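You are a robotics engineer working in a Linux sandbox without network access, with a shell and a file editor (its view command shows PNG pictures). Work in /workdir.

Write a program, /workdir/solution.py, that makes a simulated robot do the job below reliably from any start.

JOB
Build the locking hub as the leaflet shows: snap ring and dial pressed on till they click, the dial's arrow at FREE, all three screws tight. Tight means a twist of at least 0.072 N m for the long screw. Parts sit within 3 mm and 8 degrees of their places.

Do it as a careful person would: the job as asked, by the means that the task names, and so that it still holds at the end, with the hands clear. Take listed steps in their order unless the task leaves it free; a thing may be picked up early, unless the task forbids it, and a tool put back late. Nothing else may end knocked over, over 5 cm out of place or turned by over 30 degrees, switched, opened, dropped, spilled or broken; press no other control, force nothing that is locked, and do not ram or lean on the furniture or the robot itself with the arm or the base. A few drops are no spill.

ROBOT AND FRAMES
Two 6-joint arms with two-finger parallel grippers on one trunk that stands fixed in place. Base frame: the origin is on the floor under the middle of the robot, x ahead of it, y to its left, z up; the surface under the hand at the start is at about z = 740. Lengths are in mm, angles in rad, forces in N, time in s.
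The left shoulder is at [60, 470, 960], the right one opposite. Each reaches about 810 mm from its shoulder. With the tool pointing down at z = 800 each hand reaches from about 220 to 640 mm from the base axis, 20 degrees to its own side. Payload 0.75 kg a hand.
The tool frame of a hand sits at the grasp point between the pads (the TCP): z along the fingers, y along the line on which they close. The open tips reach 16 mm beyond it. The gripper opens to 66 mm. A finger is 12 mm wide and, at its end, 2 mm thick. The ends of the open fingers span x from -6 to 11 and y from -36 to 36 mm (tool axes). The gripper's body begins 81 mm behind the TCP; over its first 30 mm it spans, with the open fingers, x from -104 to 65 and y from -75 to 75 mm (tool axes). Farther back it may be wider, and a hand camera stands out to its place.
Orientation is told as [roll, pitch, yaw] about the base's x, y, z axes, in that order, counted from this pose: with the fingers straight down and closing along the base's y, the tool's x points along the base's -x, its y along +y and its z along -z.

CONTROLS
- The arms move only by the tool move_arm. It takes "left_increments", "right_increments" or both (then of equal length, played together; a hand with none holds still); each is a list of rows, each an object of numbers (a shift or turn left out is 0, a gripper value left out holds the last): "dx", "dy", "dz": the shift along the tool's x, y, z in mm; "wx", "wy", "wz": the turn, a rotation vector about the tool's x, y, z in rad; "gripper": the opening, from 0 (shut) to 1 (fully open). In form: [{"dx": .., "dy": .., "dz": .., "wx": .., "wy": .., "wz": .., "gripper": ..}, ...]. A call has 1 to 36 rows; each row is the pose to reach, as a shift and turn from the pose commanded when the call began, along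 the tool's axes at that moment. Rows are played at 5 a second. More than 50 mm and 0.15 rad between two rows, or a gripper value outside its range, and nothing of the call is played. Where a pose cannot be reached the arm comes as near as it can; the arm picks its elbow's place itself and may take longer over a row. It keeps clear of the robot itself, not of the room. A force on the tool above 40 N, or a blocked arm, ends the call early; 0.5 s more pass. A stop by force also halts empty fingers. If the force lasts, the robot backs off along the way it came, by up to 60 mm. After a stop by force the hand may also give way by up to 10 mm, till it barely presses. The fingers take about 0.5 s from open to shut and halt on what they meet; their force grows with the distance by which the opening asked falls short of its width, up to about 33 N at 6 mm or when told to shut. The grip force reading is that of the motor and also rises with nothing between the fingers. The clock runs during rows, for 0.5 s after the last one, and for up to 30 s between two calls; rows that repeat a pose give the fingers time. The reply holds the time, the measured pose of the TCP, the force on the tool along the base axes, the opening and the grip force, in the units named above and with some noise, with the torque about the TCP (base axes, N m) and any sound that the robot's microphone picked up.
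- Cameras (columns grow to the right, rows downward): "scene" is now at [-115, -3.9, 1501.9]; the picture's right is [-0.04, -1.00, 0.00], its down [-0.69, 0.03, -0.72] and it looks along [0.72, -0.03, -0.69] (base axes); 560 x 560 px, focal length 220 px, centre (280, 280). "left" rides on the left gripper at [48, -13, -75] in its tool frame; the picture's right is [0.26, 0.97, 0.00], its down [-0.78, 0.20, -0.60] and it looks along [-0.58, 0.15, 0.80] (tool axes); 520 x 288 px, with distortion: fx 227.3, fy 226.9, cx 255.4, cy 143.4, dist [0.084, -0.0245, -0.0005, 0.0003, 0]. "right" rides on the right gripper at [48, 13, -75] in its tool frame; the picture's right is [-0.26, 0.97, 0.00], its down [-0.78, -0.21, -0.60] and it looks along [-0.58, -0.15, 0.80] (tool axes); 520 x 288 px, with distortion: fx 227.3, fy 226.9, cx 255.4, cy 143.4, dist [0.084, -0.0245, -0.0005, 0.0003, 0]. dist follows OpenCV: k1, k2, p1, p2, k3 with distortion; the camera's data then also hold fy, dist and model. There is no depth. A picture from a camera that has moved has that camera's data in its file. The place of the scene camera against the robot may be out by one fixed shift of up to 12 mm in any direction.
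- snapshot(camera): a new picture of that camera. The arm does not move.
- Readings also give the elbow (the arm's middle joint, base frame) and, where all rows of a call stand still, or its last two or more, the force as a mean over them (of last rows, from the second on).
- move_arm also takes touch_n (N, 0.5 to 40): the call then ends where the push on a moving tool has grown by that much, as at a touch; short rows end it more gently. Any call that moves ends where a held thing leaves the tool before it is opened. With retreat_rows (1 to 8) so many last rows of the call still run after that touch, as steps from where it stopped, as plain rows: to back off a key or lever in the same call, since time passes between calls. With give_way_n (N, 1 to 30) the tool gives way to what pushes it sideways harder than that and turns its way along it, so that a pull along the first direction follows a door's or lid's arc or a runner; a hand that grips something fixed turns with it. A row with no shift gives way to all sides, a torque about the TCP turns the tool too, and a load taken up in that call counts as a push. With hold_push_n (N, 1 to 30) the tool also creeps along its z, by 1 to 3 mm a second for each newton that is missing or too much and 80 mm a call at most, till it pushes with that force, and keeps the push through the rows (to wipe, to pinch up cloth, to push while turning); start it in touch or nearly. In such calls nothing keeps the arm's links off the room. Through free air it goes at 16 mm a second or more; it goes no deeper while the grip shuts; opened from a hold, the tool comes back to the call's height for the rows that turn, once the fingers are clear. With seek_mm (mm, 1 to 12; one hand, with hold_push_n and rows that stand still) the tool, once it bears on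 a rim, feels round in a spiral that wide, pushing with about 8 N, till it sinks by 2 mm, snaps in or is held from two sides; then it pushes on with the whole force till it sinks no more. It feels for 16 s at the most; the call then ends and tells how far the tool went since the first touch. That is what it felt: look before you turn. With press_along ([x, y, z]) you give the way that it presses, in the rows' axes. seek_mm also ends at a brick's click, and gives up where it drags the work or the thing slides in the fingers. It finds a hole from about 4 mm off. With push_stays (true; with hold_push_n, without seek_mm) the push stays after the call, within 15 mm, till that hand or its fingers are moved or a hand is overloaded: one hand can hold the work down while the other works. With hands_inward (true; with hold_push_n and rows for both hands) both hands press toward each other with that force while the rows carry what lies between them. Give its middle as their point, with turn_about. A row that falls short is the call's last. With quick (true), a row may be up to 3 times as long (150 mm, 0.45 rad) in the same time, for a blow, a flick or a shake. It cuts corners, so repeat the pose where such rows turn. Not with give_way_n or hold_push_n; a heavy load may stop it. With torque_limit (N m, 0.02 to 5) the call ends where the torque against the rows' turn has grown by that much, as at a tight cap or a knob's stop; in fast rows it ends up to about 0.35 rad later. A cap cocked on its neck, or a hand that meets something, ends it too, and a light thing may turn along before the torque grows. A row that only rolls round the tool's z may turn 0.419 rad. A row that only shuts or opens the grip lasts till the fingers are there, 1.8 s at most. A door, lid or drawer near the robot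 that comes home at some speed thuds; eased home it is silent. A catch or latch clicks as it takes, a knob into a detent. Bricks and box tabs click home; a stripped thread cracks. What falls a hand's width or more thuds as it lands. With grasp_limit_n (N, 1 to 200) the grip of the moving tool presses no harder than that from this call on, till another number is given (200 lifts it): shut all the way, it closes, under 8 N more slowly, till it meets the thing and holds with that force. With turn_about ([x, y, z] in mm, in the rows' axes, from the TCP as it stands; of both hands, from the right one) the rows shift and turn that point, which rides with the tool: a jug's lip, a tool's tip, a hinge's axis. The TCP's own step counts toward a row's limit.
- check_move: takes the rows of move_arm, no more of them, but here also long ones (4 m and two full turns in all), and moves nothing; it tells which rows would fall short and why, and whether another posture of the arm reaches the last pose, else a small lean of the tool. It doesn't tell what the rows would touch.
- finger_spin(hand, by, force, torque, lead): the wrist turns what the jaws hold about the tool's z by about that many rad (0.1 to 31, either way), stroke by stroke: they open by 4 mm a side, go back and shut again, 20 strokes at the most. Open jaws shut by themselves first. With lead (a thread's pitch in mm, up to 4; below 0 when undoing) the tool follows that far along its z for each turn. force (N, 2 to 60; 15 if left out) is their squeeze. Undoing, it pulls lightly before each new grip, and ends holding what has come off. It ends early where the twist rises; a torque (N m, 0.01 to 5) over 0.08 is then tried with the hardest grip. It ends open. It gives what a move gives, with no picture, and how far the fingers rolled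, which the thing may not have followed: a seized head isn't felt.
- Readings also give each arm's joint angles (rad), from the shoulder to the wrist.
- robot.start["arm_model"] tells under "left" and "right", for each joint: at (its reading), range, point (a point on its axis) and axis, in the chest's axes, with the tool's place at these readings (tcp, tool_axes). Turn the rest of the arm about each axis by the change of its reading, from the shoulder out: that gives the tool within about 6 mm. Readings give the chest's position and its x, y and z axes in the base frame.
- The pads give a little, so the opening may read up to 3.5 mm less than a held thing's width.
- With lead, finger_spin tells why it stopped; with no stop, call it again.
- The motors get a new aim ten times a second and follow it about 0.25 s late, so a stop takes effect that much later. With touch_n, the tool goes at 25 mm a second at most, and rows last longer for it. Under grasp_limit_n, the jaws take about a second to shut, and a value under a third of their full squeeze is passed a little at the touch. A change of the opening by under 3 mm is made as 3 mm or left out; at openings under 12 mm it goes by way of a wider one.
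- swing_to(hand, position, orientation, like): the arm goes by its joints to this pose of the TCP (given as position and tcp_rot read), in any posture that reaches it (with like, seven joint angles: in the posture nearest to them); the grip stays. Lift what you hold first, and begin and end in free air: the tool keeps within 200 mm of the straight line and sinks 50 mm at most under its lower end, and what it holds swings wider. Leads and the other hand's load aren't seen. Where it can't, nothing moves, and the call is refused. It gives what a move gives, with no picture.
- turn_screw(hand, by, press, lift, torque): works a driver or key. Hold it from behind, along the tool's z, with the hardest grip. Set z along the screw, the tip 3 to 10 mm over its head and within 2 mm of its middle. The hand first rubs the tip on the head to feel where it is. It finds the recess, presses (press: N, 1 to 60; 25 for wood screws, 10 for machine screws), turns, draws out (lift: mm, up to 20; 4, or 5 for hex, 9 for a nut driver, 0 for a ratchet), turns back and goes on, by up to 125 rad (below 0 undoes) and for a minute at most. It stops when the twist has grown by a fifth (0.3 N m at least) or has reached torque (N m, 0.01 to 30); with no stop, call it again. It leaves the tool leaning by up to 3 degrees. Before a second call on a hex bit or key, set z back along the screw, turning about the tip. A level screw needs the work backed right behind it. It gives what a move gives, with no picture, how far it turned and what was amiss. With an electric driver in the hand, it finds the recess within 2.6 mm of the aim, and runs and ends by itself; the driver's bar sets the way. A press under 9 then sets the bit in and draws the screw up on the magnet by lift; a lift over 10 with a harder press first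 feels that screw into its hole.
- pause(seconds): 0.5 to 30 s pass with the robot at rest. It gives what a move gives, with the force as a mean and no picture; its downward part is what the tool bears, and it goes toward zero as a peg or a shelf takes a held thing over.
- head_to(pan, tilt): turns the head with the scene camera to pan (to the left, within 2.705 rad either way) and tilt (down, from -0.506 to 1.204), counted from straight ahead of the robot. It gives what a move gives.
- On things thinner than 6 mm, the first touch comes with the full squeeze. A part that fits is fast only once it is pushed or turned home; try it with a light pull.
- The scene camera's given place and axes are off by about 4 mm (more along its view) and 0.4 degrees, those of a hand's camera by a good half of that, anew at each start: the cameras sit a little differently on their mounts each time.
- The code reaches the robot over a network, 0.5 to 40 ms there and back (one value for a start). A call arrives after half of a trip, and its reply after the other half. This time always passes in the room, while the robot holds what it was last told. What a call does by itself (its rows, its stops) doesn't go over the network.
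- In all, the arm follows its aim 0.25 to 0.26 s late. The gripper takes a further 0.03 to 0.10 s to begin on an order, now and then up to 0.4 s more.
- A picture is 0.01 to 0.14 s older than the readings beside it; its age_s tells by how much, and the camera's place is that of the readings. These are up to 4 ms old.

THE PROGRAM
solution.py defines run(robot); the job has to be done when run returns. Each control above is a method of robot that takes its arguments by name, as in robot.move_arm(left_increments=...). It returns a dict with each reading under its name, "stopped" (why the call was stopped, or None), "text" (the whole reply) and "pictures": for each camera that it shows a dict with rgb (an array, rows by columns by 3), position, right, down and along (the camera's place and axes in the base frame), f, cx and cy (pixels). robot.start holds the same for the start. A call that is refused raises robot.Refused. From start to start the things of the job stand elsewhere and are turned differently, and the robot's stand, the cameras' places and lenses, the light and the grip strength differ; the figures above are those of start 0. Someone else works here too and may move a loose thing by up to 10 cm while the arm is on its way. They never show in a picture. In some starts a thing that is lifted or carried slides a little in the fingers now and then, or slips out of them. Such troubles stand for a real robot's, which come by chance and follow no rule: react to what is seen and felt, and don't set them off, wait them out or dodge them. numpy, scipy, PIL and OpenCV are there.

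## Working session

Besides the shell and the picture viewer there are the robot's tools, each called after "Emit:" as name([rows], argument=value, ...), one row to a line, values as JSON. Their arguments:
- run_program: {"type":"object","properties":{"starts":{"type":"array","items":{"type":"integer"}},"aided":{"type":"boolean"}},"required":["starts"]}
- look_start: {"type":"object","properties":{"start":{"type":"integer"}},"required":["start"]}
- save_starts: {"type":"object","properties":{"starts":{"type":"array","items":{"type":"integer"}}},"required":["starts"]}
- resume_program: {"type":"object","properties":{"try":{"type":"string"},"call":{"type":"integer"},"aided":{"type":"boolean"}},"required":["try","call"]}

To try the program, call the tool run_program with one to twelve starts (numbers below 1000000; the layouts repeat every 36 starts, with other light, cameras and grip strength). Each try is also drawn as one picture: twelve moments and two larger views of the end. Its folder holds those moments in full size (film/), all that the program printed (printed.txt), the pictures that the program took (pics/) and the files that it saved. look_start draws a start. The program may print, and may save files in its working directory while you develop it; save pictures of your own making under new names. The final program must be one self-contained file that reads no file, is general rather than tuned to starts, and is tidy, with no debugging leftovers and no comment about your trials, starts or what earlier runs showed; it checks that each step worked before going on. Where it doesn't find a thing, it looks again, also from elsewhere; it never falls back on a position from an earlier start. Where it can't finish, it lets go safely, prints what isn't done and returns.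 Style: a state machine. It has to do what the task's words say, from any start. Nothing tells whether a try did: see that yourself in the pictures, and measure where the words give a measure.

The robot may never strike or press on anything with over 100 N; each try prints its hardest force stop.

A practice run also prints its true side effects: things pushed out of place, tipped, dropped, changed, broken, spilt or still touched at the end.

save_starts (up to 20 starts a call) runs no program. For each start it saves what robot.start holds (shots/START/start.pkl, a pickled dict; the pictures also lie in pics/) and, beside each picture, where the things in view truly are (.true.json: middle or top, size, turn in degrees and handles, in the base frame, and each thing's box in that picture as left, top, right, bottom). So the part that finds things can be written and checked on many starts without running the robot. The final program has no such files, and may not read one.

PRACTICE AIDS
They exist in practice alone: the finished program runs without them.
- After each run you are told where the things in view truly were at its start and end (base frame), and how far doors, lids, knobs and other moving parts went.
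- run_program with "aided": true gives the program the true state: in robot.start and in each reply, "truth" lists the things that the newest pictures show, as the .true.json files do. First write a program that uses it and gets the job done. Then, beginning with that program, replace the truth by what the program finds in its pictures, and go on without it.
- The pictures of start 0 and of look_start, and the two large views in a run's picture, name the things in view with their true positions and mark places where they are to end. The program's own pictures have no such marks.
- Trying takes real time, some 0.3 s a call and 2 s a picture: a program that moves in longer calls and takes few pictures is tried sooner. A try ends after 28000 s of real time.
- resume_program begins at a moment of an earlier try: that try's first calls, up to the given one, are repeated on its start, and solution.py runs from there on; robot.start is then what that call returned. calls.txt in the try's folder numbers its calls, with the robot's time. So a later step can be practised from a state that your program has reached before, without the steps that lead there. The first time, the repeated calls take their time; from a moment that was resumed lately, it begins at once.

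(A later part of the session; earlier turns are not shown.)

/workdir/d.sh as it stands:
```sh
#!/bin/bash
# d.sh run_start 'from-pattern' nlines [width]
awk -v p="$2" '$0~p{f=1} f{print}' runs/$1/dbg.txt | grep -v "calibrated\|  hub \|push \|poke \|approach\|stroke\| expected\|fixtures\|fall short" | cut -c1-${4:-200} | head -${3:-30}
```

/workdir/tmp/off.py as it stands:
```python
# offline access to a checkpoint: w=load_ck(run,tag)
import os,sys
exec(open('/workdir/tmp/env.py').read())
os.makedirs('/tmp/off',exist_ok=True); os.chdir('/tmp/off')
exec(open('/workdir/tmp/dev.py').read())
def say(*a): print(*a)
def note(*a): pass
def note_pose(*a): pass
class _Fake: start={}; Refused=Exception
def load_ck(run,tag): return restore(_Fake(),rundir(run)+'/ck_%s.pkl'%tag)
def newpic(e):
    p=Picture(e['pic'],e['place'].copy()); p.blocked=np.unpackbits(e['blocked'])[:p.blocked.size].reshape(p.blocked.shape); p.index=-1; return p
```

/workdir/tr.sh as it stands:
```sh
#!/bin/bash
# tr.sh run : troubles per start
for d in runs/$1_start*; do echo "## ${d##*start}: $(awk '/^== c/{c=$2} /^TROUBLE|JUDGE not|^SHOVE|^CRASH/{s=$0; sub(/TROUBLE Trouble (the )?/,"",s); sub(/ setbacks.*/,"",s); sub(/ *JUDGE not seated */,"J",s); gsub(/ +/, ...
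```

Emit:
run_program(starts=[20,21,22,23,24,25,26,27,28,29,30,31])

```text
start 20: the program ran to its end; ended at 1735 s after 1184 calls; force stops 0; side effects: none; picture: runs/064_start20/film.png
truly, at the start (base frame, mm): dowel pin middle [468.0, 220.0, 753.0], turned -64.0 degrees; bronze thrust washer middle [424.0, 371.0, 766.0], turned -85.0 degrees; drive gear middle [410.0, 145.0, 750.0], turned -168.0 degrees; return spring middle [511.0, 396.0, 765.0], turned -110.0 degrees; hub body middle [404.0, -47.0, 757.0], turned -160.0 degrees; clutch ring middle [489.0, -155.0, 747.0], turned -5.0 degrees; nylon cam middle [432.0, -274.0, 753.0], turned 114.0 degrees; hub cover middle [660.0, 82.0, 750.0], turned 142.0 degrees; snap ring middle [425.0, 301.0, 767.0], turned -85.0 degrees; long screw middle [685.0, 303.0, 784.0], turned -116.0 degrees; long screw middle [667.0, 267.0, 784.0], turned -116.0 degrees; long screw middle [649.0, 231.0, 784.0], turned -116.0 degrees; hub dial middle [511.0, 28.0, 752.0], turned -164.0 degrees; gear board middle [460.0, 364.0, 753.0], turned -85.0 degrees; stubby screwdriver middle [696.0, -91.0, 794.0], turned -105.0 degrees; screwdriver holder middle [695.0, -87.0, 760.0], turned -99.0 degrees
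truly, at the end (base frame, mm): hub body middle [546.0, 135.0, 787.0], turned -90.0 degrees; clutch ring middle [546.0, 135.0, 803.0], turned 91.0 degrees; nylon cam middle [547.0, 134.0, 818.0], turned 116.0 degrees; hub cover middle [660.0, 82.0, 750.0], turned 142.0 degrees; long screw middle [685.0, 303.0, 784.0], turned -116.0 degrees; long screw middle [667.0, 267.0, 784.0], turned -116.0 degrees; long screw middle [649.0, 231.0, 784.0], turned -116.0 degrees; hub dial middle [511.0, 28.0, 752.0], turned -164.0 degrees; screwdriver holder middle [695.0, -87.0, 760.0], turned -99.0 degrees; gear board middle [460.0, 364.0, 753.0], turned -85.0 degrees; long screw holder middle [667.0, 267.0, 766.0], turned -116.0 degrees; hub leaflet middle [869.0, 208.0, 873.0], turned -98.0 degrees
too many troubles
fitted 9 troubles 15

start 21: the program ran to its end; ended at 2967 s after 1996 calls; force stops 5, the hardest at 41 N; side effects: none; picture: runs/064_start21/film.png
truly, at the start (base frame, mm): dowel pin middle [448.0, 309.0, 765.0], turned -167.0 degrees; bronze thrust washer middle [365.0, 353.0, 766.0], turned -87.0 degrees; drive gear middle [603.0, 191.0, 750.0], turned 27.0 degrees; return spring middle [298.0, 290.0, 753.0], turned -32.0 degrees; hub body middle [347.0, -87.0, 757.0], turned -42.0 degrees; clutch ring middle [417.0, -265.0, 747.0], turned 9.0 degrees; nylon cam middle [562.0, 13.0, 753.0], turned 162.0 degrees; hub cover middle [332.0, 99.0, 750.0], turned -140.0 degrees; snap ring middle [363.0, 283.0, 767.0], turned -87.0 degrees; long screw middle [599.0, 371.0, 784.0], turned -97.0 degrees; long screw middle [594.0, 331.0, 784.0], turned -97.0 degrees; hub dial middle [607.0, -114.0, 752.0], turned 33.0 degrees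; stubby screwdriver middle [518.0, -156.0, 794.0], turned -87.0 degrees; gear board middle [401.0, 344.0, 753.0], turned -87.0 degrees; screwdriver holder middle [516.0, -152.0, 760.0], turned -81.0 degrees; long screw holder middle [594.0, 331.0, 766.0], turned -97.0 degrees
truly, at the end (base frame, mm): hub body middle [445.0, 135.0, 787.0], turned -90.0 degrees; nylon cam middle [445.0, 136.0, 818.0], turned 173.0 degrees; hub cover middle [444.0, 136.0, 814.0], turned -90.0 degrees; long screw middle [421.0, 164.0, 796.0], turned -130.0 degrees; long screw middle [482.0, 135.0, 796.0], turned -120.0 degrees; long screw middle [421.0, 106.0, 796.0], turned -48.0 degrees; hub dial middle [607.0, -114.0, 752.0], turned 33.0 degrees; gear board middle [401.0, 344.0, 753.0], turned -87.0 degrees; long screw holder middle [594.0, 331.0, 766.0], turned -97.0 degrees; stubby screwdriver middle [518.0, -150.0, 796.0], turned -52.0 degrees; screwdriver holder middle [520.0, -137.0, 760.0], turned -59.0 degrees
fitted 13 troubles 10

start 22: the program ran to its end; ended at 2221 s after 1220 calls; force stops 1, the hardest at 42 N; side effects: none; picture: runs/064_start22/film.png
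truly, at the start (base frame, mm): dowel pin middle [613.0, 166.0, 753.0], turned -3.0 degrees; dowel pin middle [375.0, 20.0, 765.0], turned 91.0 degrees; bronze thrust washer middle [314.0, 143.0, 766.0], turned -111.0 degrees; drive gear middle [432.0, 329.0, 750.0], turned 21.0 degrees; return spring middle [277.0, 232.0, 753.0], turned 37.0 degrees; hub body middle [328.0, -97.0, 757.0], turned -154.0 degrees; clutch ring middle [282.0, -396.0, 747.0], turned -30.0 degrees; nylon cam middle [563.0, -136.0, 753.0], turned -143.0 degrees; hub cover middle [431.0, -235.0, 750.0], turned 150.0 degrees; snap ring middle [284.0, 79.0, 767.0], turned -111.0 degrees; long screw middle [603.0, 58.0, 784.0], turned -123.0 degrees; long screw middle [582.0, 24.0, 784.0], turned -123.0 degrees; long screw middle [560.0, -9.0, 784.0], turned -123.0 degrees; hub dial middle [575.0, -466.0, 752.0], turned -33.0 degrees; gear board middle [343.0, 121.0, 753.0], turned -111.0 degrees
truly, at the end (base frame, mm): hub body middle [445.0, -65.0, 787.0], turned -90.0 degrees; hub cover middle [444.0, -65.0, 814.0], turned -90.0 degrees; long screw middle [421.0, -94.0, 796.0], turned -178.0 degrees; long screw middle [483.0, -65.0, 796.0], turned -157.0 degrees; long screw middle [421.0, -36.0, 796.0], turned 140.0 degrees; hub dial middle [444.0, -65.0, 837.0], turned -89.0 degrees; stubby screwdriver middle [579.0, -310.0, 794.0], turned -90.0 degrees; gear board middle [343.0, 121.0, 753.0], turned -111.0 degrees; screwdriver holder middle [577.0, -306.0, 760.0], turned -77.0 degrees
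fitted 14 troubles 0

start 23: the program ran to its end; ended at 2870 s after 1622 calls; force stops 1, the hardest at 40 N; side effects: none; picture: runs/064_start23/film.png
truly, at the start (base frame, mm): dowel pin middle [450.0, 161.0, 753.0], turned 159.0 degrees; bronze thrust washer middle [403.0, 310.0, 766.0], turned -89.0 degrees; drive gear middle [666.0, 244.0, 750.0], turned 157.0 degrees; return spring middle [368.0, 95.0, 753.0], turned -167.0 degrees; hub body middle [619.0, 30.0, 757.0], turned 24.0 degrees; clutch ring middle [388.0, -310.0, 747.0], turned -89.0 degrees; nylon cam middle [689.0, -212.0, 753.0], turned 14.0 degrees; hub cover middle [377.0, -38.0, 750.0], turned 9.0 degrees; snap ring middle [399.0, 240.0, 767.0], turned -89.0 degrees; long screw middle [566.0, 354.0, 784.0], turned -83.0 degrees; long screw middle [571.0, 315.0, 784.0], turned -83.0 degrees; long screw middle [576.0, 275.0, 784.0], turned -83.0 degrees; hub dial middle [473.0, -158.0, 752.0], turned 124.0 degrees; gear board middle [438.0, 301.0, 753.0], turned -89.0 degrees; long screw holder middle [571.0, 315.0, 766.0], turned -83.0 degrees; stubby screwdriver middle [666.0, -88.0, 794.0], turned -74.0 degrees
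truly, at the end (base frame, mm): hub body middle [496.0, 85.0, 787.0], turned -90.0 degrees; hub cover middle [496.0, 86.0, 814.0], turned -89.0 degrees; long screw middle [471.0, 56.0, 796.0], turned -95.0 degrees; long screw middle [533.0, 85.0, 796.0], turned -90.0 degrees; hub dial middle [496.0, 86.0, 837.0], turned -90.0 degrees; gear board middle [437.0, 302.0, 753.0], turned -89.0 degrees; long screw holder middle [569.0, 315.0, 766.0], turned -83.0 degrees
fitted 14 troubles 3

start 24: the program did not end by itself; ended at 153 s after 152 calls; force stops 0; side effects: none; picture: runs/064_start24/film.png
truly, at the start (base frame, mm): dowel pin middle [403.0, 138.0, 753.0], turned -107.0 degrees; dowel pin middle [418.0, 260.0, 765.0], turned 157.0 degrees; bronze thrust washer middle [332.0, 275.0, 766.0], turned -83.0 degrees; drive gear middle [450.0, 103.0, 758.0], turned 170.0 degrees; return spring middle [321.0, 428.0, 753.0], turned -41.0 degrees; hub body middle [299.0, -101.0, 757.0], turned -71.0 degrees; clutch ring middle [340.0, -303.0, 747.0], turned 69.0 degrees; nylon cam middle [566.0, -102.0, 753.0], turned 168.0 degrees; hub cover middle [322.0, 19.0, 750.0], turned -92.0 degrees; snap ring middle [335.0, 205.0, 767.0], turned -83.0 degrees; long screw middle [530.0, 222.0, 784.0], turned -92.0 degrees; hub dial middle [475.0, -104.0, 752.0], turned -151.0 degrees; gear board middle [367.0, 269.0, 753.0], turned -83.0 degrees; long screw holder middle [528.0, 182.0, 766.0], turned -92.0 degrees; stubby screwdriver middle [555.0, -209.0, 794.0], turned -59.0 degrees; screwdriver holder middle [551.0, -206.0, 760.0], turned -52.0 degrees
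truly, at the end (base frame, mm): dowel pin middle [403.0, 138.0, 753.0], turned -107.0 degrees; dowel pin middle [418.0, 260.0, 765.0], turned 157.0 degrees; bronze thrust washer middle [332.0, 275.0, 766.0], turned -83.0 degrees; drive gear middle [450.0, 103.0, 758.0], turned 170.0 degrees; return spring middle [321.0, 428.0, 753.0], turned -41.0 degrees; hub body middle [299.0, -101.0, 757.0], turned -71.0 degrees; clutch ring middle [340.0, -303.0, 747.0], turned 69.0 degrees; nylon cam middle [566.0, -102.0, 753.0], turned 168.0 degrees; hub cover middle [322.0, 19.0, 750.0], turned -92.0 degrees; snap ring middle [335.0, 205.0, 767.0], turned -83.0 degrees; long screw middle [530.0, 222.0, 784.0], turned -92.0 degrees; long screw middle [528.0, 182.0, 784.0], turned -92.0 degrees; long screw middle [527.0, 142.0, 784.0], turned -92.0 degrees; hub dial middle [475.0, -104.0, 752.0], turned -151.0 degrees; stubby screwdriver middle [555.0, -209.0, 794.0], turned -59.0 degrees; screwdriver holder middle [551.0, -206.0, 760.0], turned -52.0 degrees

start 25: the program ran to its end; ended at 2502 s after 1351 calls; force stops 2, the hardest at 40 N; side effects: none; picture: runs/064_start25/film.png
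truly, at the start (base frame, mm): dowel pin middle [338.0, 184.0, 753.0], turned 17.0 degrees; dowel pin middle [664.0, 210.0, 753.0], turned -176.0 degrees; bronze thrust washer middle [416.0, 217.0, 766.0], turned -95.0 degrees; drive gear middle [311.0, 321.0, 750.0], turned -112.0 degrees; return spring middle [313.0, 52.0, 753.0], turned 132.0 degrees; hub body middle [407.0, -139.0, 757.0], turned -176.0 degrees; clutch ring middle [388.0, -260.0, 747.0], turned 137.0 degrees; nylon cam middle [428.0, -415.0, 753.0], turned -62.0 degrees; hub cover middle [575.0, -154.0, 750.0], turned 114.0 degrees; snap ring middle [405.0, 148.0, 767.0], turned -95.0 degrees; long screw middle [585.0, 243.0, 784.0], turned -84.0 degrees; long screw middle [590.0, 203.0, 784.0], turned -84.0 degrees; long screw middle [594.0, 163.0, 784.0], turned -84.0 degrees; hub dial middle [502.0, -260.0, 752.0], turned -95.0 degrees; gear board middle [450.0, 204.0, 753.0], turned -95.0 degrees; long screw holder middle [590.0, 203.0, 766.0], turned -84.0 degrees
truly, at the end (base frame, mm): hub body middle [495.0, -15.0, 787.0], turned -90.0 degrees; hub cover middle [494.0, -16.0, 814.0], turned -90.0 degrees; long screw middle [471.0, 14.0, 796.0], turned -133.0 degrees; long screw middle [533.0, -15.0, 796.0], turned 158.0 degrees; long screw middle [471.0, -44.0, 796.0], turned -114.0 degrees; hub dial middle [494.0, -16.0, 837.0], turned -87.0 degrees; stubby screwdriver middle [538.0, -367.0, 794.0], turned -76.0 degrees; screwdriver holder middle [534.0, -364.0, 760.0], turned -60.0 degrees; gear board middle [449.0, 205.0, 753.0], turned -95.0 degrees; long screw holder middle [588.0, 203.0, 766.0], turned -83.0 degrees
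fitted 14 troubles 0

start 26: the program ran to its end; ended at 2760 s after 1735 calls; force stops 5, the hardest at 44 N; side effects: none; picture: runs/064_start26/film.png
truly, at the start (base frame, mm): dowel pin middle [529.0, 389.0, 753.0], turned -68.0 degrees; dowel pin middle [386.0, 449.0, 753.0], turned 26.0 degrees; bronze thrust washer middle [390.0, 330.0, 766.0], turned -90.0 degrees; drive gear middle [637.0, 145.0, 750.0], turned -161.0 degrees; return spring middle [307.0, 334.0, 753.0], turned 160.0 degrees; hub body middle [368.0, 5.0, 757.0], turned -71.0 degrees; clutch ring middle [339.0, -145.0, 747.0], turned 118.0 degrees; nylon cam middle [544.0, -203.0, 753.0], turned 170.0 degrees; hub cover middle [610.0, 33.0, 750.0], turned -79.0 degrees; snap ring middle [385.0, 260.0, 767.0], turned -90.0 degrees; long screw middle [605.0, 309.0, 784.0], turned -97.0 degrees; long screw middle [600.0, 270.0, 784.0], turned -97.0 degrees; long screw middle [595.0, 230.0, 784.0], turned -97.0 degrees; hub dial middle [432.0, -288.0, 752.0], turned 142.0 degrees; gear board middle [425.0, 320.0, 753.0], turned -90.0 degrees; long screw holder middle [600.0, 270.0, 766.0], turned -97.0 degrees
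truly, at the end (base frame, mm): hub body middle [495.0, 85.0, 787.0], turned -91.0 degrees; hub cover middle [495.0, 85.0, 814.0], turned -90.0 degrees; long screw middle [471.0, 114.0, 796.0], turned -139.0 degrees; long screw middle [533.0, 85.0, 796.0], turned 112.0 degrees; hub dial middle [495.0, 85.0, 837.0], turned -89.0 degrees; gear board middle [425.0, 320.0, 753.0], turned -90.0 degrees; long screw holder middle [599.0, 270.0, 766.0], turned -97.0 degrees; stubby screwdriver middle [628.0, -246.0, 794.0], turned -28.0 degrees; screwdriver holder middle [626.0, -241.0, 760.0], turned -63.0 degrees
fitted 14 troubles 4

start 27: the program ran to its end; ended at 2448 s after 1522 calls; force stops 1, the hardest at 40 N; side effects: none; picture: runs/064_start27/film.png
truly, at the start (base frame, mm): dowel pin middle [462.0, 335.0, 765.0], turned 163.0 degrees; dowel pin middle [525.0, 96.0, 753.0], turned 138.0 degrees; bronze thrust washer middle [401.0, 240.0, 766.0], turned -81.0 degrees; drive gear middle [464.0, -75.0, 760.0], turned -102.0 degrees; return spring middle [353.0, 74.0, 753.0], turned -168.0 degrees; hub body middle [373.0, -63.0, 757.0], turned -6.0 degrees; clutch ring middle [329.0, -365.0, 747.0], turned 39.0 degrees; nylon cam middle [464.0, -218.0, 753.0], turned -147.0 degrees; hub cover middle [606.0, -143.0, 750.0], turned -125.0 degrees; snap ring middle [407.0, 170.0, 767.0], turned -81.0 degrees; long screw middle [588.0, 222.0, 784.0], turned -81.0 degrees; long screw middle [594.0, 182.0, 784.0], turned -81.0 degrees; long screw middle [600.0, 143.0, 784.0], turned -81.0 degrees; hub dial middle [571.0, -346.0, 752.0], turned -53.0 degrees; gear board middle [437.0, 236.0, 753.0], turned -81.0 degrees; stubby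 screwdriver middle [606.0, -270.0, 794.0], turned -91.0 degrees
truly, at the end (base frame, mm): hub body middle [495.0, -15.0, 787.0], turned -90.0 degrees; hub cover middle [494.0, -15.0, 814.0], turned -90.0 degrees; long screw middle [533.0, -15.0, 796.0], turned -80.0 degrees; long screw middle [471.0, 14.0, 796.0], turned -106.0 degrees; long screw middle [471.0, -44.0, 796.0], turned 145.0 degrees; hub dial middle [494.0, -15.0, 837.0], turned -91.0 degrees; gear board middle [437.0, 236.0, 753.0], turned -81.0 degrees; stubby screwdriver middle [603.0, -270.0, 794.0], turned -88.0 degrees; screwdriver holder middle [602.0, -267.0, 760.0], turned -85.0 degrees; long screw holder middle [592.0, 183.0, 766.0], turned -80.0 degrees
fitted 14 troubles 2

start 28: the program ran to its end; ended at 2012 s after 1301 calls; force stops 0; side effects: none; picture: runs/064_start28/film.png
truly, at the start (base frame, mm): bronze thrust washer middle [396.0, 241.0, 766.0], turned -85.0 degrees; drive gear middle [337.0, 319.0, 757.0], turned -11.0 degrees; return spring middle [458.0, 359.0, 759.0], turned -126.0 degrees; hub body middle [381.0, 13.0, 757.0], turned 0.0 degrees; clutch ring middle [335.0, -149.0, 747.0], turned -32.0 degrees; nylon cam middle [513.0, -491.0, 753.0], turned 9.0 degrees; hub cover middle [630.0, 20.0, 750.0], turned 172.0 degrees; snap ring middle [397.0, 171.0, 767.0], turned -85.0 degrees; long screw middle [571.0, 170.0, 784.0], turned -81.0 degrees; hub dial middle [606.0, -167.0, 752.0], turned 151.0 degrees; stubby screwdriver middle [461.0, -318.0, 794.0], turned -134.0 degrees; gear board middle [432.0, 234.0, 753.0], turned -85.0 degrees; screwdriver holder middle [462.0, -314.0, 760.0], turned -127.0 degrees; long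 screw holder middle [571.0, 170.0, 766.0], turned -81.0 degrees
truly, at the end (base frame, mm): hub body middle [495.0, -15.0, 787.0], turned -90.0 degrees; clutch ring middle [496.0, -15.0, 803.0], turned 91.0 degrees; nylon cam middle [496.0, -14.0, 818.0], turned 73.0 degrees; hub cover middle [605.0, 45.0, 750.0], turned 178.0 degrees; long screw middle [564.0, 209.0, 784.0], turned -81.0 degrees; long screw middle [571.0, 170.0, 784.0], turned -81.0 degrees; long screw middle [577.0, 130.0, 784.0], turned -81.0 degrees; hub dial middle [606.0, -167.0, 752.0], turned 151.0 degrees; stubby screwdriver middle [461.0, -318.0, 794.0], turned -134.0 degrees; screwdriver holder middle [462.0, -314.0, 760.0], turned -127.0 degrees; long screw holder middle [571.0, 170.0, 766.0], turned -81.0 degrees; gear board middle [432.0, 234.0, 753.0], turned -85.0 degrees; hub leaflet middle [830.0, -69.0, 873.0], turned -93.0 degrees
too many troubles
fitted 9 troubles 15

start 29: the program ran to its end; ended at 3644 s after 2201 calls; force stops 0; side effects: none; picture: runs/064_start29/film.png
truly, at the start (base frame, mm): dowel pin middle [516.0, 356.0, 753.0], turned 66.0 degrees; dowel pin middle [573.0, 454.0, 753.0], turned -66.0 degrees; bronze thrust washer middle [367.0, 389.0, 766.0], turned -93.0 degrees; drive gear middle [309.0, 332.0, 756.0], turned 81.0 degrees; return spring middle [574.0, 95.0, 757.0], turned -72.0 degrees; hub body middle [367.0, 75.0, 757.0], turned 96.0 degrees; clutch ring middle [366.0, -147.0, 747.0], turned -179.0 degrees; nylon cam middle [446.0, -36.0, 753.0], turned 56.0 degrees; hub cover middle [554.0, -4.0, 750.0], turned -8.0 degrees; snap ring middle [358.0, 319.0, 767.0], turned -93.0 degrees; long screw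 middle [584.0, 361.0, 784.0], turned -79.0 degrees; long screw middle [592.0, 321.0, 784.0], turned -79.0 degrees; long screw middle [599.0, 282.0, 784.0], turned -79.0 degrees; hub dial middle [507.0, -196.0, 752.0], turned 120.0 degrees; gear board middle [402.0, 377.0, 753.0], turned -93.0 degrees; stubby screwdriver middle [614.0, -167.0, 794.0], turned -100.0 degrees
truly, at the end (base frame, mm): hub body middle [495.0, 135.0, 787.0], turned -90.0 degrees; hub cover middle [495.0, 134.0, 814.0], turned -89.0 degrees; long screw middle [471.0, 164.0, 796.0], turned -110.0 degrees; long screw middle [532.0, 135.0, 796.0], turned -62.0 degrees; long screw middle [471.0, 106.0, 796.0], turned -119.0 degrees; hub dial middle [495.0, 134.0, 837.0], turned -89.0 degrees; gear board middle [402.0, 377.0, 753.0], turned -93.0 degrees; long screw holder middle [591.0, 322.0, 766.0], turned -78.0 degrees; stubby screwdriver middle [613.0, -165.0, 794.0], turned -86.0 degrees; screwdriver holder middle [613.0, -163.0, 760.0], turned -94.0 degrees
fitted 14 troubles 7

start 30: the program ran to its end; ended at 2088 s after 1449 calls; force stops 0; side effects: none; picture: runs/064_start30/film.png
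truly, at the start (base frame, mm): dowel pin middle [443.0, 329.0, 753.0], turned -36.0 degrees; dowel pin middle [290.0, 146.0, 753.0], turned -104.0 degrees; bronze thrust washer middle [378.0, 210.0, 766.0], turned -87.0 degrees; drive gear middle [343.0, -45.0, 750.0], turned -111.0 degrees; return spring middle [489.0, 129.0, 765.0], turned 154.0 degrees; hub body middle [359.0, -306.0, 757.0], turned -3.0 degrees; clutch ring middle [413.0, -417.0, 747.0], turned -20.0 degrees; nylon cam middle [620.0, -360.0, 753.0], turned 41.0 degrees; hub cover middle [468.0, -166.0, 750.0], turned -82.0 degrees; snap ring middle [376.0, 140.0, 767.0], turned -87.0 degrees; long screw middle [571.0, 220.0, 784.0], turned -91.0 degrees; long screw middle [570.0, 180.0, 784.0], turned -91.0 degrees; long screw middle [570.0, 140.0, 784.0], turned -91.0 degrees; hub dial middle [353.0, -166.0, 752.0], turned -174.0 degrees; gear board middle [413.0, 202.0, 753.0], turned -87.0 degrees; stubby screwdriver middle [663.0, -247.0, 794.0], turned -78.0 degrees
truly, at the end (base frame, mm): hub body middle [496.0, -15.0, 787.0], turned -90.0 degrees; clutch ring middle [496.0, -15.0, 803.0], turned 90.0 degrees; nylon cam middle [497.0, -16.0, 818.0], turned 121.0 degrees; hub cover middle [511.0, -32.0, 820.0], turned -101.0 degrees; long screw middle [570.0, 180.0, 784.0], turned -91.0 degrees; long screw middle [570.0, 140.0, 784.0], turned -91.0 degrees; hub dial middle [353.0, -166.0, 752.0], turned -174.0 degrees; gear board middle [413.0, 202.0, 753.0], turned -87.0 degrees; long screw holder middle [570.0, 180.0, 766.0], turned -91.0 degrees; stubby screwdriver middle [663.0, -247.0, 794.0], turned -78.0 degrees; screwdriver holder middle [661.0, -244.0, 760.0], turned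 -72.0 degrees
fitted 9 troubles 6

start 31: the program ran to its end; ended at 3152 s after 1839 calls; force stops 1, the hardest at 40 N; side effects: none; picture: runs/064_start31/film.png
truly, at the start (base frame, mm): dowel pin middle [485.0, 240.0, 753.0], turned -60.0 degrees; dowel pin middle [477.0, 167.0, 753.0], turned 79.0 degrees; bronze thrust washer middle [415.0, 372.0, 766.0], turned -100.0 degrees; drive gear middle [433.0, 63.0, 750.0], turned -79.0 degrees; return spring middle [652.0, 116.0, 753.0], turned -65.0 degrees; hub body middle [392.0, -48.0, 757.0], turned 159.0 degrees; clutch ring middle [421.0, -182.0, 747.0], turned 136.0 degrees; nylon cam middle [538.0, -92.0, 753.0], turned -66.0 degrees; hub cover middle [657.0, -129.0, 750.0], turned 64.0 degrees; snap ring middle [398.0, 304.0, 767.0], turned -100.0 degrees; long screw middle [625.0, 368.0, 784.0], turned -111.0 degrees; long screw middle [611.0, 331.0, 784.0], turned -111.0 degrees; long screw middle [597.0, 293.0, 784.0], turned -111.0 degrees; hub dial middle [536.0, -220.0, 752.0], turned -139.0 degrees; gear board middle [448.0, 356.0, 753.0], turned -100.0 degrees; stubby screwdriver middle [665.0, -257.0, 794.0], turned -116.0 degrees
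truly, at the end (base frame, mm): hub body middle [545.0, 85.0, 787.0], turned -90.0 degrees; hub cover middle [545.0, 85.0, 814.0], turned -89.0 degrees; long screw middle [521.0, 56.0, 796.0], turned 107.0 degrees; long screw middle [582.0, 85.0, 796.0], turned 170.0 degrees; hub dial middle [545.0, 85.0, 837.0], turned -92.0 degrees; gear board middle [448.0, 356.0, 753.0], turned -100.0 degrees; long screw holder middle [611.0, 331.0, 766.0], turned -111.0 degrees; stubby screwdriver middle [666.0, -255.0, 794.0], turned -112.0 degrees
fitted 14 troubles 5
```

```bash
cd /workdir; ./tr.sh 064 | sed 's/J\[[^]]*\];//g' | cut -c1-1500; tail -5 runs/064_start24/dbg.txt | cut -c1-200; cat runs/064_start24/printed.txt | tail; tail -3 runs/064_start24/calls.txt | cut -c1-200
```

```text
## 20: <c0>   <c1>   <c3> two views of the drive gear do not agree in close_in; drive gear is not where it was in close_in; <c4>  <c9> no hand can take the hub cover in plan; no hand can take the hub cover in plan; no hand can take the hub cover in plan; no hand can take the hub cover in plan; no hand can take the hub cover in plan; no hand can take the hub cover in plan; no hand can take the hub cover in plan; no hand can take the hub cover in plan; no hand can take the hub cover in plan; no hand can take the hub cover in plan; no hand can take the hub cover in plan; no hand can take the hub cover in plan; no hand can take the hub cover in plan; END t 1735 real 2624 fitted 9 tight 0 troubles 15
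## 21: <c0>   <c1> dowel pin is not where it was in close_in; dowel pin is not where it was in close_in; two views of the dowel pin do not agree in close_in; dowel pin is not where it was in close_in;   <c4>  <c7> hand met something on its way down in insert;  <c13> hand was stopped on its way in tighten; hand was stopped on its way in tighten; hand did not come up freely in pick; hand was stopped on its way in stow; stubby screwdriver is not where it was in close_in; END t 2967 real 5231 fitted 13 tight 0 troubles 10
## 22: <c0>   <c1>   <c4>  <c13ttt>  END t 2221 real 5035 fitted 14 tight 3 troubles 0
## 23: <c0> dowel pin is not where it was in close_in;   <c1>   <c4>  <c6> hand was stopped on its way in set_down; <c7> clutch ring does not go in in insert; <c13ttt>  END t 2870 real 5655 fitted 14 tight 3 troubles 3
## 24: 
## 25: <c0>   <c1>   <c4>  <c13ttt>  END t 2502 real 5332 fitted 14 tight 3 troubles 0
## 26: <c0>   <c1>   <c4>  <c7> clutch ring does not go in in insert; <c9> hub cover is not where it was in close_in; <c13t> hand was stopped on its way in tighten; hand was stopped on its way in stow; <c13ttt>   END t 2760 real 5315 fitted 14 tight 3 troubles 4
## 27: <c0>   <c1>   <c4>  <c9> two views of the hub cover do not agree in close_in; hub cover is not where it was in close_in; <c13ttt>  END t 2448 real 4915 fitted 14 tight 3 troubles 2
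## 28: <c0>   <c1>   <c2> bronze thrust washer has left the fingers in pick; <c3> drive gear is not where it was in close_in; drive gear is not where it was in close_in; <c4>  <c9> no hand can take the hub cover in plan; no hand can take the hub cover in plan; no hand can take the hub cover in plan; no hand can take the hub cover in plan; no hand can take the hub cover in plan; no hand can take the hub cover in plan; no hand can take the hub cover in plan; no hand can take the hub cover in plan; no hand can take the hub cover in plan; no hand can take the hub cover in plan; no hand can take the hub cover in plan; no hand can take the hub cover in plan; END t 2012 real 3298 fitted 9 tight 0 troubles 15
## 29: <c0>   <c1>   <c3> drive gear is not where it was in close_in; drive gear is not where it was in close_in; drive gear is not where it was in close_in; drive gear is not where it was in close_in; drive gear is not where it was in close_in; drive gear is not where it was in close_in; <c4>  <c13tt> two views of the stubby screwdriver do not agree in close_in; <c13ttt>  END t 3644 real 6111 fitted 14 tight 3 troubles 7
## 30: <c0>   <c1>   <c4>  <c9> hub cover is not seen on the hub in inspect; hub cover is not seen on the hub in inspect; hub cover is not seen on the hub in inspect; hub cover is not seen on the hub in inspect; hub cover is not seen on the hub in inspect; hub cover is not seen on the hub in inspect; END t 2088 real 3246 fitted 9 tight 0 troubles 6
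## 31: <c0>   hand was stopped on its way in press; hand was stopped on its way in inspect;  <c1>   <c4>  <c6> two views of the hub body do not agree in close_in; hub body is not where it was in close_in; hand was stopped on its way in insert; <c13ttt>  END t 3152 real 6118 fitted 14 tight 3 troubles 5
 sought snap ring 0.96 0 (array([329., 207., 765.]), 0) 
 sought long screw 0.90 2 (array([522., 145., 751.]), 0) 
 sought long screw 0.89 1 (array([523., 185., 753.]), 0) 
 sought long screw 0.87 0 (array([525., 225., 753.]), 0) 
 sought dowel pin 1.05 1 (array([411., 263., 753.]), 0) 
150 152.3 s move_arm
151 153.4 s move_arm
152 153.5 s snapshot
```

```bash
cd /workdir && export OMP_NUM_THREADS=1 OPENBLAS_NUM_THREADS=1 && ls -la runs/064_start24 | head -20; tail -22 runs/064_start24/dbg.txt | cut -c1-170; free -m; dmesg 2>/dev/null | tail -5; cat /sys/fs/cgroup/memory.events 2>/dev/null; cat /sys/fs/cgroup/memory.max /sys/fs/cgroup/memory.peak 2>/dev/null; cat src/d_camera.py
```

```text
total 22732
drwxr-xr-x   4 agent agent     4096 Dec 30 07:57 .
drwxr-xr-x 186 agent agent     4096 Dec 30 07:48 ..
-rw-r--r--   1 agent agent     3077 Jan  1  1970 calls.txt
-rw-r--r--   1 agent agent     3601 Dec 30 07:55 dbg.txt
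drwxr-xr-x   2 agent agent     4096 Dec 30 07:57 film
-rw-r--r--   1 agent agent   978496 Jan  1  1970 film.png
-rw-r--r--   1 agent agent     5460 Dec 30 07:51 fits2.pkl
-rw-r--r--   1 agent agent    42635 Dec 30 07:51 moves.pkl
drwxr-xr-x   2 agent agent     4096 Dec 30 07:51 pics
-rw-r--r--   1 agent agent 22057875 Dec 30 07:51 pics.pkl
-rw-r--r--   1 agent agent        0 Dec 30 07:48 printed.txt
-rw-r--r--   1 agent agent   149479 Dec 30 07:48 solution.py
  calibrated 9 rms 0.95 [ 0.33  0.17  0.93 -2.96  2.59  1.42 -0.47  0.14  4.97] [-1.34  0.42  1.02  4.37  1.72 -1.32  1.1   0.63  9.01] [439.04  37.96]
  hub left pic 28 score 0.79 [ 0.27 -0.27 -0.33 -0.24 -0.12 -0.12]
  calibrated 10 rms 0.93 [ 0.38  0.26  0.9  -2.97  2.59  1.51 -0.25  0.3   5.47] [-1.34  0.42  1.02  4.37  1.72 -1.32  1.1   0.63  9.01] [439.04  37.96]
  hub right pic 45 score 0.84 [-0.22  0.23  0.08 -0.2   0.2  -0.03]
  calibrated 11 rms 0.92 [ 0.38  0.26  0.9  -2.97  2.59  1.51 -0.25  0.3   5.47] [-1.35  0.31  0.96  4.35  1.83 -1.33  1.    0.53  8.11] [439.04  37.96]
  hub right pic 46 score 0.87 [ 0.54 -0.12 -0.01 -0.06 -0.08 -0.15]
  calibrated 12 rms 0.92 [ 0.38  0.26  0.9  -2.97  2.59  1.51 -0.25  0.3   5.47] [-1.42  0.26  0.84  4.4   2.03 -1.45  0.71  0.81  7.5 ] [439.04  37.96]
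fixtures 0.88 0.75 [362.1  270.99 740.29   7.33] [522.12 185.09 742.64  -2.1 ] [752.   -13.   740.    -1.15]
 sought hub body 0.81 0 (array([294., -99., 741.]), 1) 
 sought hub cover 0.83 0 (array([317.,  21., 740.]), 0) 
 sought clutch ring 0.65 0 (array([ 335., -301.,  740.]), 0) 
 sought nylon cam 0.71 0 (array([561., -98., 740.]), 0) 
 sought hub dial 0.77 0 (array([ 470., -102.,  741.]), 0) 
 sought return spring 0.80 0 (array([313., 431., 742.]), 0) 
 sought bronze thrust washer 1.04 0 (array([325., 277., 766.]), 0) 
 sought drive gear 0.56 0 (array([445., 105., 747.]), 0) 
 sought stubby screwdriver 0.62 0 (array([ 547., -203.,  746.]), 0) 
 sought snap ring 0.96 0 (array([329., 207., 765.]), 0) 
 sought long screw 0.90 2 (array([522., 145., 751.]), 0) 
 sought long screw 0.89 1 (array([523., 185., 753.]), 0) 
 sought long screw 0.87 0 (array([525., 225., 753.]), 0) 
 sought dowel pin 1.05 1 (array([411., 263., 753.]), 0) 
               total        used        free      shared  buff/cache   available
Mem:            3984         320        3712          13         151        3663
Swap:              0           0           0


# ---------------------------------------------------------------- pictures

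LIGHT = np.array([1.0, 1.0, 1.0]) / 3
DARK = -LIGHT
RED = np.array([1.0, -0.5, -0.5])
GREEN = np.array([-0.5, 1.0, -0.5])
YELLOW = np.array([0.5, 0.5, -1.0])
BLUE = np.array([-1.0, 0.0, 1.0])
ANY = np.zeros(3)

FINGER = np.array([[8.3, 0.75, 18.2], [-1.5, 0.3, 17.0], [-23.6, 6.3, -45.0], [17.1, 19.1, -25.0]])
FINGER_HULLS = [
    np.vstack([FINGER, [[-34, 9, -75], [20.5, 26, -42], [18, 7, -36], [20, 34, -70]]]),
    np.array([[18, 7, -36], [25, 8, -46], [28, 9, -56], [27, 10, -66], [18, 26, -36], [25, 26, -46],
              [28, 27, -56], [27, 28, -66], [0, 10, -75], [0, 30, -75]], float)]
HAND_HULLS = [np.array([[x, y, z] for x in (-30, 30) for y in (-75, 75) for z in (-81, -110)], float),
              np.array([[x, y, z] for x, z in ((57, -68), (70, -85), (30, -100), (30, -60)) for y in (-27, 27)], float),
              np.array([[x, y, z] for x in (-104, -40) for y in (-30, 30) for z in (-81, -110)], float)]


def nominal_mount(sign):
    """A hand camera's place in the tool frame, as drawn."""
    along = unit(np.array([-0.577, -0.1535 * sign, 0.802]))
    right = np.array([-0.2565 * sign, 0.9665, 0.0])
    right = unit(right - along * (right @ along))
    return pose([47.7, 12.6 * sign, -74.8], np.column_stack([right, np.cross(along, right), along]))


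def on_fingers(points, width):
    """Points of one finger, put on both fingers at this opening."""
    return [(points + [0, width / 2, 0]) * [1, side, 1] for side in (1, -1)]


class Picture:
    """One picture with its lens, the camera's place, and the pixels that something near hides."""

    def __init__(self, data, place, side=None):
        self.pose, self.side = place, side
        self.tones = 60 * np.log(data["rgb"].astype(np.float32) + 25)
        self.slopes = [ndimage.gaussian_filter(self.tones, (1.3, 1.3, 0), order) for order in ((0, 1, 0), (1, 0, 0))]
        self.focal = np.array([data["f"], data.get("fy", data["f"])])
        self.centre = np.array([data["cx"], data["cy"]])
        self.dist = np.asarray(data.get("dist", np.zeros(5)), float)
        self.blocked = np.zeros(self.tones.shape[:2], np.uint8)

    def pixels(self, P):
        """Where points in the camera's frame are seen."""
        z = np.maximum(P[..., 2], 1.0)
        x, y = np.clip(P[..., 0] / z, -1.6, 1.6), np.clip(P[..., 1] / z, -1.6, 1.6)
        k1, k2, p1, p2, k3 = self.dist
        r = x * x + y * y
        g = 1 + np.minimum(r, 2.0) * (k1 + np.minimum(r, 2.0) * (k2 + r * k3))
        u = x * g + 2 * p1 * x * y + p2 * (r + 2 * x * x)
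        v = y * g + p1 * (r + 2 * y * y) + 2 * p2 * x * y
        return np.stack([u, v], -1) * self.focal + self.centre

    def project(self, P):
        return self.pixels(apply(inv(self.pose), P))

    def rays(self, uv):
        K = np.array([[self.focal[0], 0, self.centre[0]], [0, self.focal[1], self.centre[1]], [0, 0, 1]])
        xy = cv2.undistortPoints(np.asarray(uv, float).reshape(-1, 1, 2), K, self.dist).reshape(-1, 2)
        return unit(np.c_[xy, np.ones(len(xy))]) @ self.pose[:3, :3].T

    def clear(self, uv):
        rows, cols = self.blocked.shape
        u, v = np.round(uv[..., 0]).astype(int), np.round(uv[..., 1]).astype(int)
        inside = (u > 2) & (u < cols - 3) & (v > 2) & (v < rows - 3)
        return inside & (self.blocked[np.clip(v, 0, rows - 1), np.clip(u, 0, cols - 1)] == 0)

    def cover(self, points, margin=2):
        """Marks what the hull of these points hides."""
        a, b = np.triu_indices(len(points), 1)
        dense = np.vstack([points[a] + t * (points[b] - points[a]) for t in (0, 0.25, 0.5, 0.75, 1)])
        hull = cv2.convexHull(np.round(self.project(dense)).astype(np.int32))
        cv2.fillConvexPoly(self.blocked, hull, 1)
        cv2.polylines(self.blocked, [hull], True, 1, 2 * margin)


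def sample(image, uv):
    uv = uv.astype(np.float32)
    return cv2.remap(image, uv[..., 0], uv[..., 1], cv2.INTER_LINEAR, borderMode=cv2.BORDER_REPLICATE)
```

View /workdir/runs/064_start24/film.png

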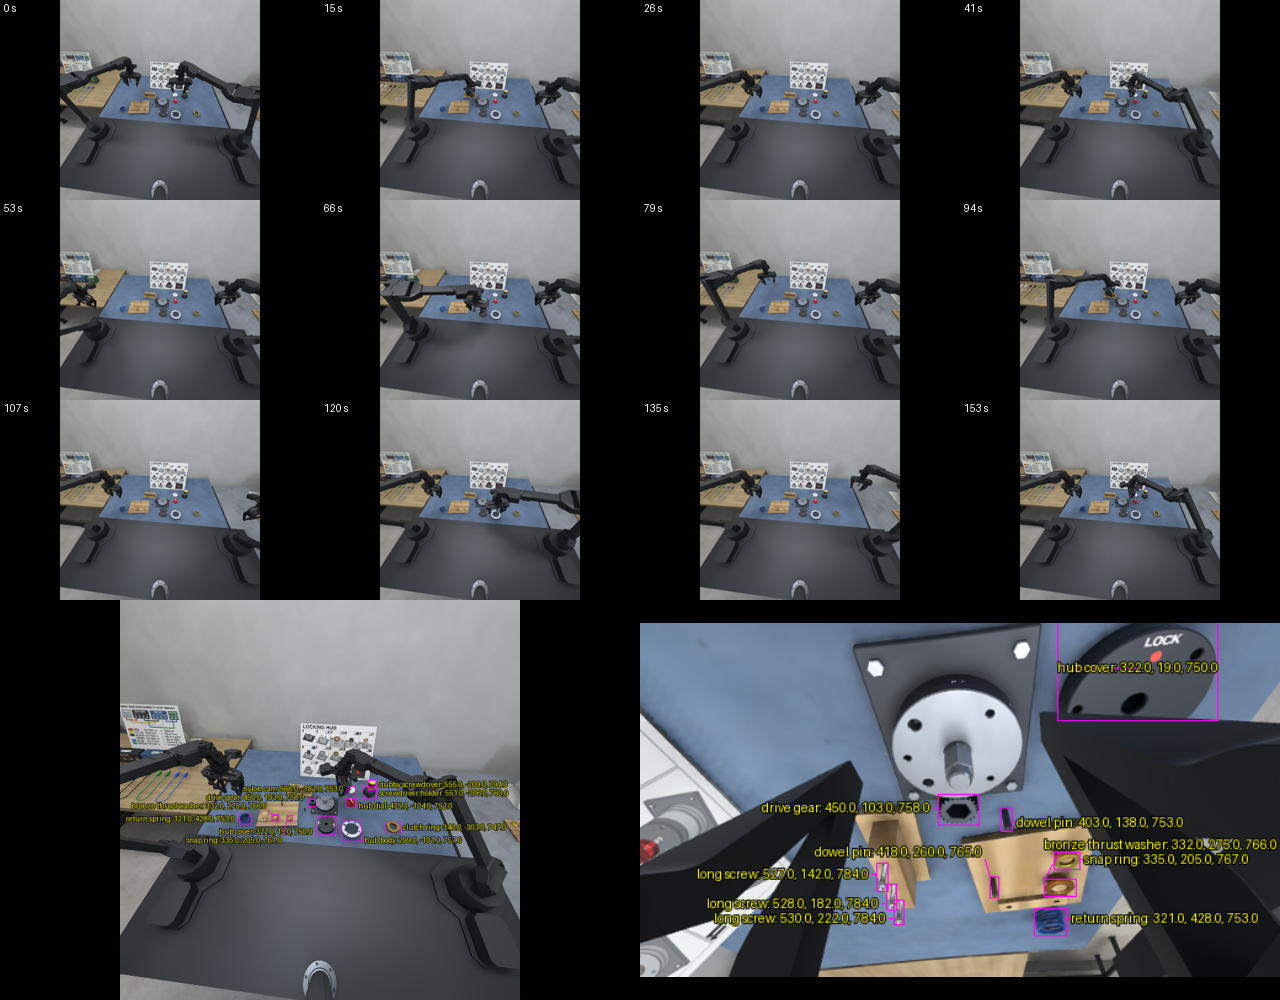

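```bash
cd /workdir && export OMP_NUM_THREADS=1 OPENBLAS_NUM_THREADS=1 && grep -n "slopes" src/*.py | cut -c1-170; ./d.sh 064_start20 '== c9' 12 170; echo; ./d.sh 064_start28 '== c9' 60 170; cat tmp/map.py
```

```text
src/d_camera.py:42:        self.slopes = [ndimage.gaussian_filter(self.tones, (1.3, 1.3, 0), order) for order in ((0, 1, 0), (1, 0, 0))]
src/d_fit.py:122:    """How well slopes of tone (samples, places, channels) agree with what each edge sample expects."""
src/d_fit.py:227:    slope = sum(sample(picture.slopes[k], uv) * across[:, k, None, None] for k in (0, 1))
src/i_survey.py:62:        edgy = np.hypot(*picture.slopes).max(-1) * (picture.blocked == 0) > 3.0
== c9 call 795 t 1098 real 1747
TROUBLE Trouble no hand can take the hub cover in plan setbacks 0 t 1098
TROUBLE Trouble no hand can take the hub cover in plan setbacks 1 t 1120
TROUBLE Trouble no hand can take the hub cover in plan setbacks 2 t 1136
TROUBLE Trouble no hand can take the hub cover in plan setbacks 3 t 1286
TROUBLE Trouble no hand can take the hub cover in plan setbacks 4 t 1318
TROUBLE Trouble no hand can take the hub cover in plan setbacks 5 t 1336
TROUBLE Trouble no hand can take the hub cover in plan setbacks 6 t 1349
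TROUBLE Trouble no hand can take the hub cover in plan setbacks 7 t 1498
TROUBLE Trouble no hand can take the hub cover in plan setbacks 8 t 1523
TROUBLE Trouble no hand can take the hub cover in plan setbacks 9 t 1550
TROUBLE Trouble no hand can take the hub cover in plan setbacks 10 t 1565

== c9 call 876 t 1208 real 2128
PLAN hub cover left worth -0.43 at [629.  18. 740.] tilt 0.01 lean 0.54 heading -38 turn 0 [602.77  42.7 ] False SHOVE t 1208
  first pic 227 score 0.80 [-0.4 -2.3  0.3 -0.3  0.1  0.2] 
  second pic 228 score [0.81 0.77] [ 0.3  0.3  0.1 -0.1 -0.2  0.2] [627.12  18.73 740.61]
TOW miss [ 2.54 -1.49 -0.01] shift [-27.58  23.14   0.  ]
    step pull 0.5 gone 1.8 of 36.0 [-1.4   1.08 -0.17]
    step pull 0.5 gone 3.7 of 36.0 [-2.88  2.32 -0.46]
    step pull 0.5 gone 5.3 of 36.0 [-4.    3.47 -0.36]
    step pull 0.5 gone 5.9 of 36.0 [-4.69  3.6  -0.13]
    step pull 0.9 gone 6.4 of 36.0 [-4.94  4.05 -0.17]
    step pull 0.9 gone 7.7 of 36.0 [-5.78  5.12 -0.26]
    step pull 0.9 gone 10.6 of 36.0 [-8.17  6.75 -0.02]
    step pull 0.9 gone 12.4 of 36.0 [-9.58  7.91 -0.11]
    step pull 0.9 gone 15.0 of 36.0 [-11.54   9.61  -0.31]
    step pull 0.9 gone 17.3 of 36.0 [-13.3   11.07  -0.19]
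    step pull 0.9 gone 19.4 of 36.0 [-15.03  12.23  -0.38]
    step pull 0.9 gone 21.1 of 36.0 [-16.33  13.42  -0.25]
    step pull 0.9 gone 23.4 of 36.0 [-17.91  15.06  -0.03]
    step pull 0.9 gone 25.4 of 36.0 [-19.43  16.33  -0.04]
    step pull 0.9 gone 28.1 of 36.0 [-21.55  18.08  -0.24]
    step pull 0.9 gone 30.3 of 36.0 [-23.32  19.38  -0.12]
    step pull 0.9 gone 32.2 of 36.0 [-24.68  20.63  -0.02]
    step pull 0.9 gone 34.4 of 36.0 [-26.38  22.03  -0.09]
    step pull 0.9 gone 35.9 of 36.0 [-27.74  22.81  -0.08]
    step pull 0.9 gone 37.5 of 36.0 [-28.94  23.83  -0.16]
TROUBLE Trouble no hand can take the hub cover in plan setbacks 1 t 1296
TROUBLE Trouble no hand can take the hub cover in plan setbacks 2 t 1329
TROUBLE Trouble no hand can take the hub cover in plan setbacks 3 t 1495
TROUBLE Trouble no hand can take the hub cover in plan setbacks 4 t 1532
TROUBLE Trouble no hand can take the hub cover in plan setbacks 5 t 1558
TROUBLE Trouble no hand can take the hub cover in plan setbacks 6 t 1582
TROUBLE Trouble no hand can take the hub cover in plan setbacks 7 t 1730
TROUBLE Trouble no hand can take the hub cover in plan setbacks 8 t 1767
TROUBLE Trouble no hand can take the hub cover in plan setbacks 9 t 1795
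TROUBLE Trouble no hand can take the hub cover in plan setbacks 10 t 1822
TROUBLE Trouble no hand can take the hub cover in plan setbacks 11 t 1979
TROUBLE Trouble no hand can take the hub cover in plan setbacks 12 t 2012
END t 2012 real 3298 fitted 9 tight 0 troubles 15
exec(open('/workdir/tmp/off.py').read())
def draw_map(w,extra=(),name='/workdir/tmp/v.png',S=0.9):
    xs,ys=np.arange(800,150,-1/S),np.arange(620,-620,-1/S)
    P=np.stack(np.meshgrid(xs,ys,TABLE-1,indexing='ij'),-1)[:,:,0]
    img=np.full(P.shape[:2]+(3,),255,np.uint8)
    B=np.array(w.blocks()[1:])
    h=np.zeros(P.shape[:2])
    for b in B: h=np.where(gaps(P,[b])[...,0]<0,np.maximum(h,b[6]-TABLE),h)
    img[h>0]=(220-np.clip(h[h>0],0,90)*2)[:,None]
    px=lambda p:(int((620-p[1])*S),int((800-p[0])*S))
    for g in w.tabletop[w.margin>25]: cv2.circle(img,px(g),0,(0,160,0))
    for a in w.arms:
        for r in (500,560,620,680): cv2.circle(img,px(a.shoulder),int(r*S),(255,120,0),1)
    for p in w.loose():
        if p.pose is not None: cv2.putText(img,p.name.split()[-1],px(p.pose[:3,3]),0,0.4,(0,0,255))
    for e in extra: cv2.circle(img,px(e),4,(255,0,255),-1)
    cv2.imwrite(name,img)
if __name__=='__main__':
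    w=load_ck(sys.argv[1],sys.argv[2]); draw_map(w); print(w.base.pose[:3,3])
```

```bash
cd /workdir && export OMP_NUM_THREADS=1 OPENBLAS_NUM_THREADS=1 && ./d.sh 064_start30 '== c9' 110 190 | grep -v "^ *\(push\|hub \|calibrated\| expected\)"
```

```text
== c9 call 670 t 950 real 1731
PLAN hub cover right worth 1.92 at [ 469. -172.  740.] tilt 0.00 lean 0.28 heading 78 turn 0 None False  t 950
  first pic 161 score 0.84 [-0.1  0.9  1.   0.3 -0.2 -0.3] 
  second pic 162 score [0.82 0.85] [-0.9 -0.4  1.  -0.1  0.1  0.1] [ 468.39 -171.79  742.26]
  miss (0, 0, -8.0) [-2.03 -1.01 -1.8 ]
  width 39.8 force 29.3
  hand pics [163] part [0.7] hub [] w 39.0 slid [ 0.7  2.1 -0.9  8.4 -2.2  0.9]
== h9 call 688 t 988 real 1788
  hand pics [165, 166] part [0.7  0.77] hub [0.82 0.83 0.76 0.7  0.   0.7  0.   0.71] w 39.0 slid [ 0.   0.1 -0.1  0.1  0.2  0.1]
    off [-0.4  0.  60.9  0.3 -0.5  0.1] cams [-1.  -0.2 -0.1  0.   0.1 -0. ] [ 0.3 -0.   0.5  0.  -0.  -0. ] 
  hand pics [167, 168] part [0.72 0.71] hub [0.86 0.8  0.72 0.67 0.   0.56 0.03 0.  ] w 39.0 slid [ 0.   0.1 -0.1  0.3 -0.  -0.1]
    off [ 0.5  0.1 49.8  0.6 -0.4  0.2] cams [ 0.  -0.3  0.4  0.  -0.2 -0.1] [-0.4  0.3 -0.4 -0.   0.   0. ] 
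== i9 call 703 t 1013 real 1850
  inspect pics [169, 170] part [0.06 0.34] hub [0.8  0.81 0.5  0.68 0.   0.36 0.11 0.03] off [ 0.2 -1.2  7.   8.5 -2.  -2.5] 
== n9 call 710 t 1023 real 1890
TROUBLE Trouble the hub cover is not seen on the hub in inspect setbacks 0 t 1023
 sought hub cover 0.18 0 None 
  inspect pics [208, 209] part [0.16 0.42] hub [0.69 0.82 0.37 0.59 0.   0.22 0.1  0.  ] off [-1.5 -0.  11.9 -3.7 -8.5 27.9] 
== n9 call 834 t 1204 real 2142
TROUBLE Trouble the hub cover is not seen on the hub in inspect setbacks 3 t 1204
 sought hub cover 0.16 0 None 
  inspect pics [247, 248] part [0.11 0.36] hub [0.8  0.9  0.5  0.68 0.   0.03 0.08 0.2 ] off [ 0.8 -1.2  5.8  5.9  4.2 26.9] 
== n9 call 958 t 1391 real 2400
TROUBLE Trouble the hub cover is not seen on the hub in inspect setbacks 6 t 1391
 sought hub cover 0.18 0 None 
 sought hub cover 0.17 0 None 
  inspect pics [322, 323] part [0.12 0.34] hub [0.76 0.82 0.52 0.57 0.   0.64 0.07 1.  ] off [ 1.3  0.7 13.5  8.   2.4 24.2] 
== n9 call 1193 t 1718 real 2772
TROUBLE Trouble the hub cover is not seen on the hub in inspect setbacks 9 t 1718
 sought hub cover 0.20 0 None 
  inspect pics [361, 362] part [0.13 0.34] hub [0.66 0.89 0.48 0.71 0.   0.   0.1  0.01] off [ -2.7   1.9   4.9   4.    1.  -66. ] 
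== n9 call 1317 t 1898 real 3023
TROUBLE Trouble the hub cover is not seen on the hub in inspect setbacks 12 t 1898
 sought hub cover 0.15 0 None 
  inspect pics [400, 401] part [0.12 0.33] hub [0.77 0.88 0.55 0.66 0.   0.22 0.17 0.3 ] off [  1.3  -0.7   6.1   2.6   7.2 -46.8] 
== n9 call 1441 t 2067 real 3229
TROUBLE Trouble the hub cover is not seen on the hub in inspect setbacks 15 t 2067
END t 2088 real 3246 fitted 9 tight 0 troubles 6
```

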